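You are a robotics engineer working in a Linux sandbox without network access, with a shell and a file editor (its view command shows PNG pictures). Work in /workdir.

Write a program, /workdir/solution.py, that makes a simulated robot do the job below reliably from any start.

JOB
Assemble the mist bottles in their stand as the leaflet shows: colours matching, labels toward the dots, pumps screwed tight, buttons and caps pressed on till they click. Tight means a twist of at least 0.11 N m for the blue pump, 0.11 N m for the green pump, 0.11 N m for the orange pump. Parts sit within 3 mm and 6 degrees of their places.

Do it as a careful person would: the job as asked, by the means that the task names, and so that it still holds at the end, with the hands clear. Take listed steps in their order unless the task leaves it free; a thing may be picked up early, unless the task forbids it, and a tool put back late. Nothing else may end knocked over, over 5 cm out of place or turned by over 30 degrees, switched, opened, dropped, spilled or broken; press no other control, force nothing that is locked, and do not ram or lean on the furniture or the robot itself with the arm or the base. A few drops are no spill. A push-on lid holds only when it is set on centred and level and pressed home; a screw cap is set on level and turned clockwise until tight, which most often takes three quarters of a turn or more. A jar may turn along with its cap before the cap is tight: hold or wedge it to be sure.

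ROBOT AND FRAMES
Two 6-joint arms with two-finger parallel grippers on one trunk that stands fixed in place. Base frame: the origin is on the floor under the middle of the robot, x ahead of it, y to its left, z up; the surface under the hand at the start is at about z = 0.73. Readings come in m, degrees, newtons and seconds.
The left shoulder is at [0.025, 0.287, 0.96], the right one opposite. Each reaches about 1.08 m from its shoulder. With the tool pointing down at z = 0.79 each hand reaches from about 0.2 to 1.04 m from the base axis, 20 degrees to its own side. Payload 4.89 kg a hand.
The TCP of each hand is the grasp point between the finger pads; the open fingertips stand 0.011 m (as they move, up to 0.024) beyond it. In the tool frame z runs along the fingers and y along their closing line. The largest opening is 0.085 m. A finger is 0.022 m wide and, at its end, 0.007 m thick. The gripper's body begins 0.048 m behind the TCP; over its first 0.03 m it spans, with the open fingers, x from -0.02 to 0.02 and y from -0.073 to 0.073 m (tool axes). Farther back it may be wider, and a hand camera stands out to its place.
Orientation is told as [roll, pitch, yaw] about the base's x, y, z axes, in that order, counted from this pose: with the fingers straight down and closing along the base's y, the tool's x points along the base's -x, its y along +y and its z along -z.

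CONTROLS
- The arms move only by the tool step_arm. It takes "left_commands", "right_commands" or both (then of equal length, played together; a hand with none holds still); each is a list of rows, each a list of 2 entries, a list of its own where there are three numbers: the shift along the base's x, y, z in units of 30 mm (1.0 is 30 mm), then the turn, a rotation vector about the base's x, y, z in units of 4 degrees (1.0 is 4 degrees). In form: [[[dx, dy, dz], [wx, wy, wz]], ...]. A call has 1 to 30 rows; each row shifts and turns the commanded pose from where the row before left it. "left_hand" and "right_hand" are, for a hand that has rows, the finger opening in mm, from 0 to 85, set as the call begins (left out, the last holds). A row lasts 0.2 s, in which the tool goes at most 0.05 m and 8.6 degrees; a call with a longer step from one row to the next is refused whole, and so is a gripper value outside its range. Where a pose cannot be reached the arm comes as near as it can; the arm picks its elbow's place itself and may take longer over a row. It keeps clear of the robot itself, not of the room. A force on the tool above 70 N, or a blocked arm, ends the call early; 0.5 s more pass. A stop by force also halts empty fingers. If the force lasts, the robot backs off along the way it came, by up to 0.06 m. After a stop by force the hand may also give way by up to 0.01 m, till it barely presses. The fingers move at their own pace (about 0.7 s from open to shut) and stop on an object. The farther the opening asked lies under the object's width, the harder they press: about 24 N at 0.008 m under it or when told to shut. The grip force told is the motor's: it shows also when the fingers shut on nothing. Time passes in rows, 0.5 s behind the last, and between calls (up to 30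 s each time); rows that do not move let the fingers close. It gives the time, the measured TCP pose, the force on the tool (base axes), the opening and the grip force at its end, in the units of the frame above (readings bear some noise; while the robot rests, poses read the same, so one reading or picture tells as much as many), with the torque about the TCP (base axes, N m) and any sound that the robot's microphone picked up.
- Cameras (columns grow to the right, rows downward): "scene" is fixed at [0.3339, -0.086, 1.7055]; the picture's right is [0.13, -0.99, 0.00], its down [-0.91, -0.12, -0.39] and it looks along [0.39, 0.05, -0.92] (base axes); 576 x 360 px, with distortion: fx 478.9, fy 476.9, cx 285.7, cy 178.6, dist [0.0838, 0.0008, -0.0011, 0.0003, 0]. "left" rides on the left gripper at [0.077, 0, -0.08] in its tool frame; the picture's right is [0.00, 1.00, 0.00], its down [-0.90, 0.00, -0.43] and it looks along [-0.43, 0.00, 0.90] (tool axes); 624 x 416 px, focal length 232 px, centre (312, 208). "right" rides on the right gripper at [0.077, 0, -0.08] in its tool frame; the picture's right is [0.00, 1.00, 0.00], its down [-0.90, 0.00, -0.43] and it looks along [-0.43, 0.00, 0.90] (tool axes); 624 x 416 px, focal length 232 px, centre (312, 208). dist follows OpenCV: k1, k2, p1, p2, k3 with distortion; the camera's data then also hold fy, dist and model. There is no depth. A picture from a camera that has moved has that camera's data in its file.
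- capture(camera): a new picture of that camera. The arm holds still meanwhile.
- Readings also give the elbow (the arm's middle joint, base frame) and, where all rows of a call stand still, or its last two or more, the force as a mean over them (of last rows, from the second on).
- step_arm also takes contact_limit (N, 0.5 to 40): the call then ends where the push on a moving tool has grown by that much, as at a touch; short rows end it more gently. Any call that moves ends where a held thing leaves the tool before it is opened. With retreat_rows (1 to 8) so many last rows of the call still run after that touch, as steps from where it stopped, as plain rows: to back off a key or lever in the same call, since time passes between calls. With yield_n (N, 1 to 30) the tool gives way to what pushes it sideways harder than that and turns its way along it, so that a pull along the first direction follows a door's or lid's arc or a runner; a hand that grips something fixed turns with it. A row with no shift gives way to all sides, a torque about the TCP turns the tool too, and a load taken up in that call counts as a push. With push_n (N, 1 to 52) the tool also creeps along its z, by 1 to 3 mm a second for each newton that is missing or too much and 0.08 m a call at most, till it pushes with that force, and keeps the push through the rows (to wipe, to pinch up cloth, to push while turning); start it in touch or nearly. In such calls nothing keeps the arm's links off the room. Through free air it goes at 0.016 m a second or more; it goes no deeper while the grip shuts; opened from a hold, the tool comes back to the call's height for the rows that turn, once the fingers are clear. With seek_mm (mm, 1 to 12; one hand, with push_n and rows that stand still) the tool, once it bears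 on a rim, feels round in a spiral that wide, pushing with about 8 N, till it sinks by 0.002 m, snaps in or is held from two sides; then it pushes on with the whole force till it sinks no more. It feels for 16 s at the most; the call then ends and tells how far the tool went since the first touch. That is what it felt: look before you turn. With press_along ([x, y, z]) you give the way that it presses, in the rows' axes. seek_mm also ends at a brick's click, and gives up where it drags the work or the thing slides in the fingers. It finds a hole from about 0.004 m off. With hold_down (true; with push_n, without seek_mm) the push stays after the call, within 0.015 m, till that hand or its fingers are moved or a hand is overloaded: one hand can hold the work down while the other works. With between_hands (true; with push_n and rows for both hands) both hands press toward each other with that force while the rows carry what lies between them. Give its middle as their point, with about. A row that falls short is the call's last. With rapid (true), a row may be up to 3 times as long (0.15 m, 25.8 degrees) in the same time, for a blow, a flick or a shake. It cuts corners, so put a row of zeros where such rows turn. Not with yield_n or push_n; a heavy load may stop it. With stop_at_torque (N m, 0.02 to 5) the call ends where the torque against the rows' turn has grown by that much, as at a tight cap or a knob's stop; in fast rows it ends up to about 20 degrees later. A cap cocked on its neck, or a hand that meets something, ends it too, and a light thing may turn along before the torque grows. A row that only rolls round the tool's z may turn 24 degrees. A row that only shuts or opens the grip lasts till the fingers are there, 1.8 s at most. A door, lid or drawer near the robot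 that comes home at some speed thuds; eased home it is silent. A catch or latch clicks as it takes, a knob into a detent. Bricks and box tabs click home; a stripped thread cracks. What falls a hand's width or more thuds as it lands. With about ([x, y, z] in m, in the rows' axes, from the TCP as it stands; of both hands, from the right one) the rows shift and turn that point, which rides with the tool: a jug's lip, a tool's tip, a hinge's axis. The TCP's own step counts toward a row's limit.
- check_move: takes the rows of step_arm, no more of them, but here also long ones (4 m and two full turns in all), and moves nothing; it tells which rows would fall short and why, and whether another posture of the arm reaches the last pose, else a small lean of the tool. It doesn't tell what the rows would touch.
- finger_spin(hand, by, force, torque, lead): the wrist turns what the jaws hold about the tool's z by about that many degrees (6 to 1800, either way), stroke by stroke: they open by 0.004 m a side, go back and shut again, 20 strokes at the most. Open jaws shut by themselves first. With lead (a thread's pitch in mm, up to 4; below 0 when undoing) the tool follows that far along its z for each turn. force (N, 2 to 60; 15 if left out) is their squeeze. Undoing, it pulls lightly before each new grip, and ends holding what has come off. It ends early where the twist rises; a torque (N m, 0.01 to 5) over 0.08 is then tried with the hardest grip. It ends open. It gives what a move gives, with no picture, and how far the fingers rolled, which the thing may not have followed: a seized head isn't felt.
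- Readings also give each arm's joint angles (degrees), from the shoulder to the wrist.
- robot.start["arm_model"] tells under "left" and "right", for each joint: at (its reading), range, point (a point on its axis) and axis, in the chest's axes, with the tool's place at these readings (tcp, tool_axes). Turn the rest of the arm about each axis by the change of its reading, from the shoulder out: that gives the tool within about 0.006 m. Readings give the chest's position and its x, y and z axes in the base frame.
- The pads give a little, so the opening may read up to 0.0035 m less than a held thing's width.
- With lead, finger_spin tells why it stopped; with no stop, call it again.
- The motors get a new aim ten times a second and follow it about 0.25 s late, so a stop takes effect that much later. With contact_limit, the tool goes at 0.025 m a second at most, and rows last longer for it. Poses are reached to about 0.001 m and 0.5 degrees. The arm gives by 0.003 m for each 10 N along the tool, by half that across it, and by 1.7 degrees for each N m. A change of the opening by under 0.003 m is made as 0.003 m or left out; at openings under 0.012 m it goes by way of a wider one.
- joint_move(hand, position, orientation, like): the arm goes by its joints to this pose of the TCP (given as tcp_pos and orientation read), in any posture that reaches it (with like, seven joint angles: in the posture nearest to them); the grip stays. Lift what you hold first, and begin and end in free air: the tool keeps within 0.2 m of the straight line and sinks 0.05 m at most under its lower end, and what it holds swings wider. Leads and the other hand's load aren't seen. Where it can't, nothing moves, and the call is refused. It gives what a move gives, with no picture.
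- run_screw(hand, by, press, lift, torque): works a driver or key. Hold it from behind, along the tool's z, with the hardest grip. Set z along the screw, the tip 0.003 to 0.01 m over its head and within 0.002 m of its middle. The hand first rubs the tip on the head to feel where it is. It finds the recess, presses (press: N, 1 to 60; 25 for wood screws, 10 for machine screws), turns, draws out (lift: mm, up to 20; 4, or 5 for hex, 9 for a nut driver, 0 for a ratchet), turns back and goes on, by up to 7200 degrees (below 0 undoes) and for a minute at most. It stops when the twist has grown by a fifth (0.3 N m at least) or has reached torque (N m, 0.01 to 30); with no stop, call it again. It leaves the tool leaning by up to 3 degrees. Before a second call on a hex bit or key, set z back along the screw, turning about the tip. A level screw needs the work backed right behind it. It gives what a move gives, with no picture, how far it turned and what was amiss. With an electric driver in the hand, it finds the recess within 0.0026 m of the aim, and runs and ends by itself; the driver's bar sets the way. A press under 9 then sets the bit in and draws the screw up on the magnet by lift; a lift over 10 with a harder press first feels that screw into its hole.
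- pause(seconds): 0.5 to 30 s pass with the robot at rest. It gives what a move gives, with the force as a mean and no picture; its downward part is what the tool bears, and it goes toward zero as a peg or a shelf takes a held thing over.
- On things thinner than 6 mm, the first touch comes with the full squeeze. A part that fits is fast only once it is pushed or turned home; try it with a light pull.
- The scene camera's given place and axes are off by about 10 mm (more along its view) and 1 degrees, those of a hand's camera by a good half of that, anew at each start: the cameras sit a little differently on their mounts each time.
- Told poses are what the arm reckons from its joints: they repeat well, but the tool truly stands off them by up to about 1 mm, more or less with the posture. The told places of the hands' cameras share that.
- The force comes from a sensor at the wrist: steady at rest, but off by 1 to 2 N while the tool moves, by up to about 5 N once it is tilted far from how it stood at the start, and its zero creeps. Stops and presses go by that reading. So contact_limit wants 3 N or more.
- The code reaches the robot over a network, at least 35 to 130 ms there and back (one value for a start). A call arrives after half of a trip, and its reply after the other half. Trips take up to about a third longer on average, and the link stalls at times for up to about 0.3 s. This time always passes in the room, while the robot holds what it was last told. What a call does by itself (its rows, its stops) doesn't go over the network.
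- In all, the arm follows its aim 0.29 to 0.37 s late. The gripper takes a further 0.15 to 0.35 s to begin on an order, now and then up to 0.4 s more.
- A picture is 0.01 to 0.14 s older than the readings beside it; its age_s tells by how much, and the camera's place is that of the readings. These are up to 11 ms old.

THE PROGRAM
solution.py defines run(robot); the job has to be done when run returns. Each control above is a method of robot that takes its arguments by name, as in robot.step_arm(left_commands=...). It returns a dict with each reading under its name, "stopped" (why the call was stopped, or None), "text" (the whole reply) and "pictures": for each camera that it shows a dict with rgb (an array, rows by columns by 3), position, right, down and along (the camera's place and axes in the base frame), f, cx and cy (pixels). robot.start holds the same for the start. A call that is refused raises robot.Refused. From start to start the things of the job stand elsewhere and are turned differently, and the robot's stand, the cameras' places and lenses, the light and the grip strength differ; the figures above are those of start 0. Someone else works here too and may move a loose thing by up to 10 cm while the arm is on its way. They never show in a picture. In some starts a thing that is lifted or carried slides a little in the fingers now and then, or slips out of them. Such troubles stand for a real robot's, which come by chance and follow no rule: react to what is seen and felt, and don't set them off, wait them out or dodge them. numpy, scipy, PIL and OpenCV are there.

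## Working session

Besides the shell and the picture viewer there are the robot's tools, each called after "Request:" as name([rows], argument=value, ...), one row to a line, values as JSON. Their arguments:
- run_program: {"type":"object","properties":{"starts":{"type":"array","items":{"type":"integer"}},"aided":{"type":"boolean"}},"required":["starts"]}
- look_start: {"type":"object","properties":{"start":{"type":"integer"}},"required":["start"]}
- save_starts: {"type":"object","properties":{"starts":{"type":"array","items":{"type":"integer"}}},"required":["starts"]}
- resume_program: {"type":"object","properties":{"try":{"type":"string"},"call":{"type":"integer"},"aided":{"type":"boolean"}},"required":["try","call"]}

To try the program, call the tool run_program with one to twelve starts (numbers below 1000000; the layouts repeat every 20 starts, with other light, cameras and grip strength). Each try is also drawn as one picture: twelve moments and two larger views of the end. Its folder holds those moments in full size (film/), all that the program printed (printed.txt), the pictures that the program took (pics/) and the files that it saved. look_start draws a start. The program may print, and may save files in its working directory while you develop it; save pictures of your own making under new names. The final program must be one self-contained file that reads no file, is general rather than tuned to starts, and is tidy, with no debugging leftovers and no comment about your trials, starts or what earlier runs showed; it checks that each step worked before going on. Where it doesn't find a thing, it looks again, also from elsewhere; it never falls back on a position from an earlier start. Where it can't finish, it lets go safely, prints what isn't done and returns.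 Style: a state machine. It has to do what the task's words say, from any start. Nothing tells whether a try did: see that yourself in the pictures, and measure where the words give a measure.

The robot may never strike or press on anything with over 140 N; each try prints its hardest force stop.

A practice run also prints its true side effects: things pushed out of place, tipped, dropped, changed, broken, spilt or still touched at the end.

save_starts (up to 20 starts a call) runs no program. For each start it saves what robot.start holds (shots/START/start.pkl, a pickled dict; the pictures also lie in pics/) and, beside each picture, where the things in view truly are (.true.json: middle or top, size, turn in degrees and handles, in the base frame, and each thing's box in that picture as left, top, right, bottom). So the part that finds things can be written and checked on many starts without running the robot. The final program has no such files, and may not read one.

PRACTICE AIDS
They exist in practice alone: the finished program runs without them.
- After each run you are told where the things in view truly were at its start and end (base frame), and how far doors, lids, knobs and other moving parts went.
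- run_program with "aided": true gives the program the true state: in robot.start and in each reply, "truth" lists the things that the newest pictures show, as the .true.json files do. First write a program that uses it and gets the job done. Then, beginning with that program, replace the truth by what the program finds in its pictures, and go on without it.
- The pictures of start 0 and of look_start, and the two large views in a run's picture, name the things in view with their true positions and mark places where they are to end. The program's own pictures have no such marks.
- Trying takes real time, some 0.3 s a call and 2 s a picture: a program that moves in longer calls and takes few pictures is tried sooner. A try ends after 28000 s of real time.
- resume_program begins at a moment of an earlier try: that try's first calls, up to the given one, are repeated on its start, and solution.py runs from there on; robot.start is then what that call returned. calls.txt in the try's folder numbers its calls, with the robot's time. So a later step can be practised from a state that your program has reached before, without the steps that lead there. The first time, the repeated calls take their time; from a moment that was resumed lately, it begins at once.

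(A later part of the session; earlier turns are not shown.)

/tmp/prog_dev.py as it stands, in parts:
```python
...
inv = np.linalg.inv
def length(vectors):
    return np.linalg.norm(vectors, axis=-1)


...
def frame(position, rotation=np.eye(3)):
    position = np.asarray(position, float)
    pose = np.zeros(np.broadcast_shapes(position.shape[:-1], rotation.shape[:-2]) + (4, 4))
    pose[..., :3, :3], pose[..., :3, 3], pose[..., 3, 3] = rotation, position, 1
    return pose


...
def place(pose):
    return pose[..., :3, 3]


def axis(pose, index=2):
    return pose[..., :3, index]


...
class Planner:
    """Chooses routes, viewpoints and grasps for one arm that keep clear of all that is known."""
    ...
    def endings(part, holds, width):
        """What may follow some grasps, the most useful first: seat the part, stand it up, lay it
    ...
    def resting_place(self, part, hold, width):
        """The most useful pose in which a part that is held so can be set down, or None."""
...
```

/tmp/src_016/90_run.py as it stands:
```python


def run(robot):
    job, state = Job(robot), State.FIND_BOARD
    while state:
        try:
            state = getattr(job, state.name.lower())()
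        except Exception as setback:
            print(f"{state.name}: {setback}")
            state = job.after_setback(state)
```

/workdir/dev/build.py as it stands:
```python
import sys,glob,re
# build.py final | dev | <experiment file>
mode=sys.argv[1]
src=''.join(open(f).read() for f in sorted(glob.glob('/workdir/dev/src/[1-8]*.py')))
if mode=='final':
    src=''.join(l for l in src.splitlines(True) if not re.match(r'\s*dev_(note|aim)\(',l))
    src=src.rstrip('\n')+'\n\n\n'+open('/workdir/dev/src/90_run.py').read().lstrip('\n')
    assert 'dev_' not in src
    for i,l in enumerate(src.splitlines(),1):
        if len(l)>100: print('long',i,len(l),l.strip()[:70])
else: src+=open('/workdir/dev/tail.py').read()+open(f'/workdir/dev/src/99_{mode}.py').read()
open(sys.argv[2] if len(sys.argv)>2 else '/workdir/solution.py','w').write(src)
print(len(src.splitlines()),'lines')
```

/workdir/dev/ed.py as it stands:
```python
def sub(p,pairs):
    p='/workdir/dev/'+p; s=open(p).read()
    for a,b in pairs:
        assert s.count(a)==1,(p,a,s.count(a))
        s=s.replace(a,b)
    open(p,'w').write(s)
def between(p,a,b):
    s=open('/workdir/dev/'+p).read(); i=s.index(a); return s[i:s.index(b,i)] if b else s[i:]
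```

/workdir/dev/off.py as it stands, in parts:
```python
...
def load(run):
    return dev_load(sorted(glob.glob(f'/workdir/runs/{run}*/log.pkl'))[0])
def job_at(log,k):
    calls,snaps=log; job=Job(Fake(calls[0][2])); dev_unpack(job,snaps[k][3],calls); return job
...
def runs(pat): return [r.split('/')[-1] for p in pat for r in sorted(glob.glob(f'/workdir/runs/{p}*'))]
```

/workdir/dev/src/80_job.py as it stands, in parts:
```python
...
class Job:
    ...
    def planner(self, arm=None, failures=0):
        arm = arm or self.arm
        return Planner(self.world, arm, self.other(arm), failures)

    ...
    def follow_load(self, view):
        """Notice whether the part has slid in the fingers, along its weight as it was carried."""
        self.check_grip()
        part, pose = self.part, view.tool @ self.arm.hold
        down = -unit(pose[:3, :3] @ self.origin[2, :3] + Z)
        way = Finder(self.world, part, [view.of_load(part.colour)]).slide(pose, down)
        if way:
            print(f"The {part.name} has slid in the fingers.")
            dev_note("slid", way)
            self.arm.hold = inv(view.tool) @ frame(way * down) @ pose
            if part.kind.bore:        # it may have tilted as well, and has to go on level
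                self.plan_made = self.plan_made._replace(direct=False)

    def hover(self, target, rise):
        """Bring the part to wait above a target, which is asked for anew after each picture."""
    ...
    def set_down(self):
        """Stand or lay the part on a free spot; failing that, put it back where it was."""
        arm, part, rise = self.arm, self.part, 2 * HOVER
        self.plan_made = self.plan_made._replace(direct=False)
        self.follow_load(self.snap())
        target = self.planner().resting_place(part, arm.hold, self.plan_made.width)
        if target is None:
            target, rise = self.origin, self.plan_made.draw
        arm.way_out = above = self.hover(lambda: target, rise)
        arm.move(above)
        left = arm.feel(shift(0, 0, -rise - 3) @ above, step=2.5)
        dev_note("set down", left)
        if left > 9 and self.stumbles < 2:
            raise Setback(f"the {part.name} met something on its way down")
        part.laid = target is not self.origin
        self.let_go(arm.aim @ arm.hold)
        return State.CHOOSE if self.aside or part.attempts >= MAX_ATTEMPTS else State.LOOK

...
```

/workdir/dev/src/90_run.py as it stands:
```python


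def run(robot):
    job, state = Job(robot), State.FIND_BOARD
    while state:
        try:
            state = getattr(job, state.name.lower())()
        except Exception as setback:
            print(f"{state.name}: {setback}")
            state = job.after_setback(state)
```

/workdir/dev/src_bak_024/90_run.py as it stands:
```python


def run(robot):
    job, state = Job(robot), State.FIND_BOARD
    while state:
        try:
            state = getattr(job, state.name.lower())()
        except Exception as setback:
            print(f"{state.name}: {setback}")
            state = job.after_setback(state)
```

```bash
cd /workdir/dev; grep -h -B1 -A14 "PLAN green cap" ../runs/033_start67/notes.txt | cut -c1-150 | head -60; awk '/^\[/{print $5,$6,$7}' ../runs/033_start69/notes.txt | grep -c "PICK"; awk '/^\[/{print $5,$6,$7}' ../runs/033_start69/notes.txt | grep "PICK" | uniq -c;  awk '/^\[/{print $5,$6,$7}' ../runs/033_start59/notes.txt | grep "PICK" | uniq -c
```

```text
    [296] look [ 790.5  -180.73  753.01] 90.0 0.86 2.0
[296] t=778 real=857 cpu=58 PLAN green cap right
[297] t=782 real=860 cpu=59 CHOOSE green cap left
[297] t=782 real=860 cpu=59 LOOK blue cap left
    [299] look [ 793.72 -221.86  753.63] 90.0 0.82 1.0
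[299] t=787 real=863 cpu=59 LOOK blue cap right
    [301] look [ 793.84 -221.57  752.81] 90.0 0.82 2.0
[301] t=792 real=867 cpu=60 PLAN blue cap right
[302] t=796 real=870 cpu=60 CHOOSE blue cap left
[302] t=796 real=870 cpu=60 LOOK green cap left
    [304] look [ 790.63 -180.73  752.9 ] 90.0 0.82 1.0
[304] t=800 real=873 cpu=61 LOOK green cap right
    [306] look [ 790.54 -180.59  752.57] 90.0 0.82 2.0
[306] t=804 real=877 cpu=62 PLAN green cap right
[307] t=809 real=880 cpu=62 CHOOSE green cap left
[307] t=809 real=880 cpu=62 LOOK blue cap left
    [309] look [ 793.92 -221.58  753.48] 90.0 0.85 1.0
[309] t=813 real=883 cpu=63 LOOK blue cap right
    [311] look [ 794.02 -221.75  752.76] 90.0 0.84 2.0
[311] t=818 real=888 cpu=63 PLAN blue cap right
[312] t=823 real=891 cpu=64 CHOOSE blue cap left
[312] t=823 real=891 cpu=64 LOOK green cap left
    [314] look [ 790.6  -180.55  752.71] 90.0 0.8 1.0
[314] t=827 real=895 cpu=64 LOOK green cap right
    [316] look [ 790.44 -180.83  752.77] 90.0 0.83 2.0
[316] t=831 real=899 cpu=65 PLAN green cap right
[316] t=831 real=900 cpu=66 PICK green cap right
    [319] before [0.49 0.39 0.  ] 0.04 0.8
[324] t=844 real=909 cpu=66 SET_DOWN green cap right
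    [325] load 0.88 0.88 2.08
    [327] load 0.81 0.81 1.76
    [330] set down 3.79
[332] t=855 real=923 cpu=67 LOOK green cap right
    [334] look [ 645.85 -229.27  753.32] 90.0 0.88 1.0
[334] t=858 real=925 cpu=67 LOOK green cap right
    [336] look [ 646.18 -229.6   752.9 ] 90.0 0.9 2.0
[336] t=863 real=930 cpu=68 PLAN green cap right
[336] t=863 real=931 cpu=69 PICK green cap right
    [338] before [ 0.08 -0.21  0.  ] 0.5 0.82
[343] t=876 real=940 cpu=69 SET_DOWN green cap right
    [344] load 0.78 0.78 0.2
    [346] load 0.45 0.45 0.42
    [349] set down 2.98
[351] t=888 real=954 cpu=69 LOOK green cap right
    [353] look [ 585.01 -230.46  755.78] 0.0 0.88 1.0
[353] t=891 real=957 cpu=70 LOOK green cap right
    [355] look [ 584.97 -230.4   755.79] 0.0 0.91 2.0
[355] t=895 real=961 cpu=71 PLAN green cap right
[355] t=895 real=962 cpu=72 PICK green cap right
    [357] before [-0.23  0.11  0.  ] 0.0 0.79
[362] t=907 real=972 cpu=72 FIT green cap right
    [364] load 0.74 0.74 0.14
    [364] stand [-0.04 -0.04 -0.  ] 0.88
    [365] TRUE aim error [1. 0.] z err 0.47 tilt 0 yaw -60.0 -90.0 stand err [-0.24 -0.31 -0.47]
    [367] lowered 3.07 [-1.2 -0.3  0.2] False
    [368] call step_arm snap None
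[371] t=924 real=991 cpu=72 CHOOSE green cap right
[371] t=924 real=991 cpu=72 LOOK blue cap right
    [373] look [ 793.98 -221.55  753.17] 90.0 0.85 1.0
[373] t=927 real=995 cpu=73 LOOK blue cap right
21
      3 PICK orange bottle
      1 PICK green bottle
      1 PICK blue bottle
      1 PICK green pump
      1 PICK orange pump
      1 PICK blue pump
      1 PICK orange button
      1 PICK blue button
      3 PICK green button
      4 PICK blue cap
      2 PICK orange cap
      2 PICK green cap
      1 PICK orange bottle
      1 PICK green bottle
      2 PICK blue bottle
      1 PICK green pump
      1 PICK orange pump
      1 PICK blue pump
      1 PICK blue button
      2 PICK orange button
      1 PICK green button
      2 PICK blue cap
      8 PICK green cap
      2 PICK orange cap
```

```bash
cd /workdir/dev; awk '/^\[/{p=($6=="green" && $7=="cap")} p' ../runs/033_start59/notes.txt | grep -v "PLAN\| load " | cut -c1-120 | head -120; echo; awk '/^\[/{p=($6=="blue" && $7=="cap")} p' ../runs/033_start69/notes.txt | grep -v "PLAN\| load \|LOOK" | cut -c1-120 | head -60
```

```text
[331] t=844 real=931 cpu=70 LOOK green cap left
    [333] look [601.35 -26.39 753.1 ] 90.0 0.84 1.0
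[333] t=848 real=934 cpu=71 LOOK green cap left
    [335] look [600.86 -25.89 752.76] 90.0 0.72 2.0
[335] t=855 real=939 cpu=72 PICK green cap left
    [339] before [ 0.16 -0.11  0.  ] 0.26 0.87
[344] t=873 real=952 cpu=72 SET_DOWN green cap left
    [350] set down 2.86
[352] t=886 real=969 cpu=73 LOOK green cap left
    [354] look [602.36 280.11 753.01] 90.0 0.85 0.26
[354] t=888 real=971 cpu=73 LOOK green cap left
    [356] look [602.47 279.74 752.71] 90.0 0.87 1.32
[356] t=893 real=975 cpu=74 PICK green cap left
    [358] before [0.05 0.31 0.  ] 0.05 0.86
[363] t=904 real=983 cpu=75 SET_DOWN green cap left
    [369] set down 2.87
[371] t=914 real=997 cpu=75 LOOK green cap left
    [373] look [625.55 300.06 752.25] 90.0 0.79 1.0
[373] t=920 real=1001 cpu=76 LOOK green cap left
    [375] look [625.23 300.07 752.73] 90.0 0.79 1.37
[375] t=925 real=1007 cpu=77 PICK green cap left
    [377] before [ 0.04 -0.28  0.  ] 1.01 0.86
[382] t=938 real=1017 cpu=77 SET_DOWN green cap left
    [388] set down 3.31
[390] t=947 real=1028 cpu=77 LOOK green cap left
    [392] look [605.47 340.15 752.26] 90.0 0.78 1.0
[392] t=952 real=1033 cpu=78 LOOK green cap left
    [394] look [605.08 340.22 752.71] 90.0 0.81 1.93
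[394] t=957 real=1038 cpu=79 PICK green cap left
    [396] before [ 0.07 -0.41  0.  ] 0.16 0.85
[401] t=970 real=1048 cpu=80 SET_DOWN green cap left
    [407] set down 3.09
[409] t=979 real=1058 cpu=80 LOOK green cap left
    [411] look [544.35 339.71 752.16] 90.0 0.82 1.0
[411] t=985 real=1062 cpu=81 LOOK green cap left
    [413] look [543.95 339.93 752.67] 90.0 0.81 1.74
[413] t=990 real=1068 cpu=82 PICK green cap left
    [415] before [ 0.16 -0.58  0.  ] 0.32 0.85
[420] t=1003 real=1077 cpu=82 SET_DOWN green cap left
    [426] set down 3.25
[428] t=1012 real=1089 cpu=83 LOOK green cap left
    [430] look [624.68 339.53 752.46] 90.0 0.79 1.0
[430] t=1017 real=1093 cpu=83 LOOK green cap left
    [432] look [624.47 339.65 752.74] 90.0 0.83 1.8
[432] t=1023 real=1098 cpu=85 PICK green cap left
    [434] before [ 0.11 -0.16  0.  ] 0.22 0.84
[439] t=1035 real=1107 cpu=85 SET_DOWN green cap left
    [445] set down 2.88
[447] t=1045 real=1118 cpu=86 LOOK green cap left
    [449] look [544.5  280.54 752.93] 90.0 0.81 1.0
[449] t=1049 real=1121 cpu=86 LOOK green cap left
    [451] look [544.58 280.7  752.59] 90.0 0.84 1.71
[451] t=1054 real=1126 cpu=88 PICK green cap left
    [453] before [ 0.23 -0.45  0.  ] 0.35 0.84
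[458] t=1067 real=1136 cpu=88 SET_DOWN green cap left
    [464] set down 3.1
[466] t=1079 real=1149 cpu=89 LOOK green cap left
    [468] look [644.86 319.48 756.44] 0.0 0.86 1.0
[468] t=1081 real=1151 cpu=89 LOOK green cap left
    [470] look [644.92 319.52 756.33] 0.0 0.9 2.0
[470] t=1085 real=1156 cpu=92 PICK green cap left
    [472] before [-0.18 -0.03  0.  ] 0.0 0.83
[477] t=1098 real=1165 cpu=92 FIT green cap left
    [479] stand [-0.1   0.04 -0.28] 0.87
    [480] TRUE aim error [-1.  0.] z err 0.4 tilt 0 yaw 152.0 -90.0 stand err [-1.25 -0.36 -0.4 ]
    [482] lowered 3.38 [-0.7 -0.2  1.1] False
    [483] call step_arm snap None
[486] t=1114 real=1179 cpu=92 CHOOSE green cap left

    [335] look [636.01 -80.73 753.  ] 90.0 0.7 0.56
    [337] look [634.45 -81.56 753.12] 90.0 0.75 1.38
[337] t=844 real=927 cpu=80 PICK blue cap right
    [340] before [ 0.02 -0.51  0.  ] 0.64 0.78
[345] t=859 real=938 cpu=80 SET_DOWN blue cap right
    [351] set down 5.05
    [355] look [ 544.02 -169.65  756.72] 180.0 0.76 1.0
    [357] look [ 543.49 -170.4   756.66] 180.0 0.75 2.0
[357] t=878 real=960 cpu=83 PICK blue cap right
    [359] before [1.38 0.13 0.  ] 0.0 0.7
[364] t=892 real=970 cpu=83 SET_DOWN blue cap right
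    [370] set down 2.79
    [374] look [ 545.73 -130.45  752.93] 90.0 0.83 1.0
    [376] look [ 545.05 -130.61  752.63] 90.0 0.8 2.0
[376] t=913 real=992 cpu=85 PICK blue cap right
    [378] before [2.22 0.12 0.  ] 0.4 0.79
[383] t=926 real=1002 cpu=85 SET_DOWN blue cap right
    [389] set down 0.0
    [393] look [ 605.1  -130.15  755.8 ] 0.0 0.75 0.37
    [395] look [ 604.57 -130.    756.44] 0.0 0.82 1.23
[395] t=947 real=1026 cpu=88 PICK blue cap right
    [397] before [-0.8  -0.16  0.  ] 0.0 0.69
[402] t=959 real=1036 cpu=88 FIT blue cap right
    [404] stand [-0.23  0.18 -0.19] 0.8
    [405] TRUE aim error [0. 0.] z err 0.64 tilt 0 yaw -5.0 -90.0 stand err [-1.64  0.51  0.36]
    [406] lowered 0.0 [-1.2 -0.6  4.3] False
    [407] call step_arm snap None
[410] t=974 real=1051 cpu=88 CHOOSE blue cap right
```

```bash
cd /workdir/dev; cat > t72.py <<'E'
from off import *
log=load(sys.argv[1]);calls,snaps=log
for k,s in enumerate(snaps):
    if s[1]=='SET_DOWN' and int(sys.argv[2])<=s[2]<=int(sys.argv[3]):
        job=job_at(log,k);p=job.part;arm=job.arm;h=arm.hold
        o=job.origin
        bend=np.degrees(np.arctan2(h[0,2],-h[2,2]))
        t=job.planner().resting_place(p,h,job.plan_made.width)
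        print(s[2],p.name,arm.name,'origin',place(o),'axis',axis(o),'bend %.0f'%bend,'hold',place(h),'planned',place(job.plan_made.hold),'target',None if t is None else (place(t),axis(t)), 'att',p.attempts)
        for c,pi in Planner.endings(p,h[None],job.plan_made.width): print('      ',c.ravel(),None if pi is None else pi.ravel())
E
python t72.py 033_start59 340 460
```

```text
344 green cap left origin [601.02 -26.   752.76] axis [-0.93  0.37  0.  ] bend 90 hold [-2.9  -0.   25.55] planned [-2.5 -0.  25. ] target (array([604.56, 280.19, 752.49]), array([-0.,  1., -0.])) att 1
       [0.] [0.]
363 green cap left origin [602.52 280.05 752.71] axis [-0.  1.  0.] bend -30 hold [-5.02 -0.   16.8 ] planned [-5.   -0.   17.44] target (array([624.56, 300.19, 752.58]), array([0.87, 0.5 , 0.  ])) att 2
       [inf] None
       [inf] [-30.]
       [1.5] [60.]
       [inf] [150.]
382 green cap left origin [625.28 299.8  752.73] axis [0.87 0.49 0.  ] bend -30 hold [-5.11  0.   17.23] planned [-5.    0.   17.44] target (array([604.56, 340.19, 752.58]), array([0.87, 0.5 , 0.  ])) att 3
       [inf] None
       [inf] [-30.]
       [1.5] [60.]
       [inf] [150.]
401 green cap left origin [605.16 339.81 752.71] axis [0.87 0.49 0.  ] bend -30 hold [-5.69  0.   16.98] planned [-5.    0.   17.44] target (array([544.56, 340.19, 752.58]), array([1., 0., 0.])) att 4
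       [inf] None
       [inf] [-30.]
       [1.5] [60.]
       [inf] [150.]
420 green cap left origin [544.12 339.35 752.67] axis [1. 0. 0.] bend -30 hold [-5.77  0.   16.77] planned [-5.    0.   17.44] target (array([624.56, 340.19, 752.58]), array([0.87, 0.5 , 0.  ])) att 5
       [inf] None
       [inf] [-30.]
       [1.5] [60.]
       [inf] [150.]
439 green cap left origin [624.58 339.49 752.74] axis [0.87 0.49 0.  ] bend -30 hold [-5.9  -0.   17.56] planned [-5.   -0.   17.44] target (array([544.56, 280.19, 752.58]), array([0.87, 0.5 , 0.  ])) att 6
       [inf] None
       [inf] [-30.]
       [1.5] [60.]
       [inf] [150.]
458 green cap left origin [544.81 280.25 752.59] axis [0.86 0.5  0.  ] bend -30 hold [-5.35 -0.   18.53] planned [-5.   -0.   17.44] target (array([644.56, 320.2 , 756.08]), array([-0.,  0.,  1.])) att 7
       [inf] None
       [0.75] [-30.]
       [1.5] [60.]
       [inf] [150.]
```

```bash
cd /workdir/dev; python t72.py 033_start69 340 400; grep -c "cannot be seated" ../runs/0[23]*/printed.txt | grep -v ":0"; cat > t73.py <<'E'
# set-downs whose outcome is worse with the actual hold than with the planned one
from off import *
import collections
for run in runs(sys.argv[1:]):
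    log=load(run);calls,snaps=log;out=[]
    for k,s in enumerate(snaps):
        if s[1]=='SET_DOWN':
            job=job_at(log,k);p=job.part;h=job.arm.hold
            r=[]
            for hh in (h,job.plan_made.hold):
                r.append([bool(np.isfinite(c).any()) for c,pi in Planner.endings(p,hh[None],job.plan_made.width) if pi is not None])
            if r[0]!=r[1]: out.append((s[2],p.name,length(place(h-job.plan_made.hold)).round(1),r))
    print(run,sum(s[1]=='SET_DOWN' for s in snaps),*out,sep='\n    ' if out else ' ')
E
python t73.py 033 024 020
```

```text
345 blue cap right origin [634.47 -82.06 753.12] axis [-0.25 -0.97 -0.  ] bend 60 hold [-0.23  0.   19.32] planned [-0.    0.   19.94] target (array([ 544.54, -170.55,  756.21]), array([ 0., -0.,  1.])) att 1
       [inf] None
       [1.5] [60.]
       [0.75] [-30.]
       [inf] [-120.]
364 blue cap right origin [ 544.87 -170.28  756.66] axis [ 0.  0. -1.] bend 128 hold [ 0.33  0.   20.48] planned [-0.    0.   19.94] target (array([ 544.53, -130.55,  752.71]), array([-1., -0.,  0.])) att 2
       [inf] None
       [inf] [127.5]
       [0.94] [37.5]
       [inf] [-52.5]
383 blue cap right origin [ 547.28 -130.49  752.63] axis [-1.   -0.01  0.  ] bend 41 hold [ 2.1   0.   19.84] planned [ 2.5   0.   19.94] target (array([ 604.53, -130.54,  756.21]), array([-0.,  0.,  1.])) att 3
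       [inf] None
       [1.03] [41.25]
       [inf] [-48.75]
       [inf] [-138.75]
033_start59
    11
    (363, 'green cap', np.float64(0.6), [[False, True, False], [True, True, False]])
    (382, 'green cap', np.float64(0.2), [[False, True, False], [True, True, False]])
    (401, 'green cap', np.float64(0.8), [[False, True, False], [True, True, False]])
    (420, 'green cap', np.float64(1.0), [[False, True, False], [True, True, False]])
    (439, 'green cap', np.float64(0.9), [[False, True, False], [True, True, False]])
033_start60 4
033_start61 6
033_start62 6
033_start63 3
033_start64 6
033_start65
    6
    (331, 'orange cap', np.float64(0.2), [[False, True, False], [True, True, False]])
033_start66 5
033_start67 4
033_start68 5
033_start69
    9
    (283, 'green button', np.float64(0.3), [[False, True, True], [False, True, False]])
033_start70 4
024_start47 4
024_start48 5
024_start49 8
024_start50 4
024_start51
    8
    (413, 'orange cap', np.float64(0.4), [[False, True, False], [True, True, False]])
    (432, 'orange cap', np.float64(1.2), [[False, True, False], [True, True, False]])
024_start52
    6
    (261, 'green cap', np.float64(0.4), [[False, True, False], [True, True, False]])
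024_start53
    8
    (444, 'orange cap', np.float64(0.7), [[False, True, False], [True, True, False]])
024_start54
    7
    (362, 'orange cap', np.float64(0.7), [[False, True, False], [True, True, False]])
024_start55 4
024_start56 7
024_start57
    13
    (260, 'blue cap', np.float64(0.3), [[False, True, False], [True, True, False]])
024_start58 7
020_start10
    13
    (298, 'orange cap', np.float64(0.8), [[True, False, False], [True, True, False]])
020_start34
    5
    (343, 'green cap', np.float64(0.8), [[True, False, False], [True, True, False]])
020_start35 4
020_start36
    8
    (324, 'green cap', np.float64(0.2), [[False, True, False], [True, True, False]])
020_start37
    5
    (323, 'green cap', np.float64(0.6), [[False, False, False], [True, False, False]])
020_start38 6
020_start39
    13
    (267, 'orange button', np.float64(0.7), [[False, False, False], [False, True, False]])
    (366, 'green cap', np.float64(0.5), [[False, True, False], [True, True, False]])
    (385, 'green cap', np.float64(0.5), [[False, True, False], [True, True, False]])
    (404, 'green cap', np.float64(0.3), [[False, True, False], [True, True, False]])
    (423, 'green cap', np.float64(0.9), [[False, True, False], [True, True, False]])
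    (442, 'green cap', np.float64(0.7), [[False, True, False], [True, True, False]])
    (461, 'green cap', np.float64(0.6), [[False, True, False], [True, True, False]])
    (480, 'green cap', np.float64(0.5), [[False, True, False], [True, True, False]])
020_start40 5
020_start41 6
020_start43 6
020_start45
    6
    (329, 'orange cap', np.float64(0.7), [[False, True, False], [True, True, False]])
020_start46 5
```

```bash
cd /workdir/dev; python - <<'E'
from ed import *
sub('src/80_job.py',[
('''            self.arm.hold = inv(view.tool) @ frame(way * down) @ pose
            if part.kind.bore:        # it may have tilted as well, and has to go on level
                self.plan_made = self.plan_made._replace(direct=False)
''','''            self.arm.hold = inv(view.tool) @ frame(way * down) @ pose
            # A button or a cap may have tilted as well, and has to go on level.
            self.plan_made = self.plan_made._replace(
                hold=self.arm.hold, direct=self.plan_made.direct and not part.kind.bore)
'''),
('''resting_place(part, arm.hold, self.plan_made.width)''','''resting_place(part, self.plan_made.hold, self.plan_made.width)'''),
])
E
cat t66.py; python t66.py 033 2>&1 | tail -20
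```

```text
# wrong ends: lying parts that came to stand the other way up than planned
from off import *
ims=[];N=0
for run in runs(sys.argv[1:]):
  log=load(run);calls,snaps=log
  for k,s in enumerate(snaps[:-4]):
    if s[1]=='PLAN' and [x[1] for x in snaps[k+1:k+4]]==['PICK','SET_DOWN','LOOK']:
        job=job_at(log,k);p=job.part
        if not p.kind.bore or not 80<slant(p.pose)<100: continue
        after=job_at(log,k+3).part.pose; t=truth(log,snaps[k+4][2]).get(p.name)
        if not t or after is None or abs(after[2,2])<.7 or 20<t['tilt']<160: continue
        N+=1
        if (after[2,2]>0)!=(t['tilt']<90):
            print(run,s[2],p.name,t['tilt'])
            for v in job.close_views:
                f=Finder(job.world,p,[v]); ap=refine(p.pose,NUDGE,f.measure,(3,2))[0]
                m=[f.hole_mark(v,ap@fl) for fl in turn(Y,np.array([0.,180.]))]
                ims.append(tile(v,place(p.pose),size=80,scale=4,text='%s %.2f %.2f'%(run[-2:],*m),gamma=.6))
print(N); sheet(ims,4)
033_start69 337 blue cap 180
38
```

View /workdir/dev/m.png

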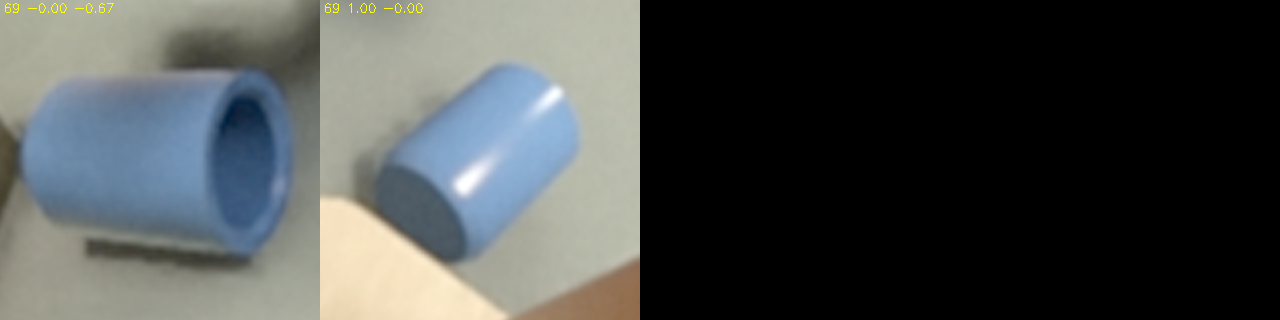

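```bash
cd /workdir/dev; python build.py final /tmp/final.py; python build.py dev
```

```text
2032 lines
2187 lines
```

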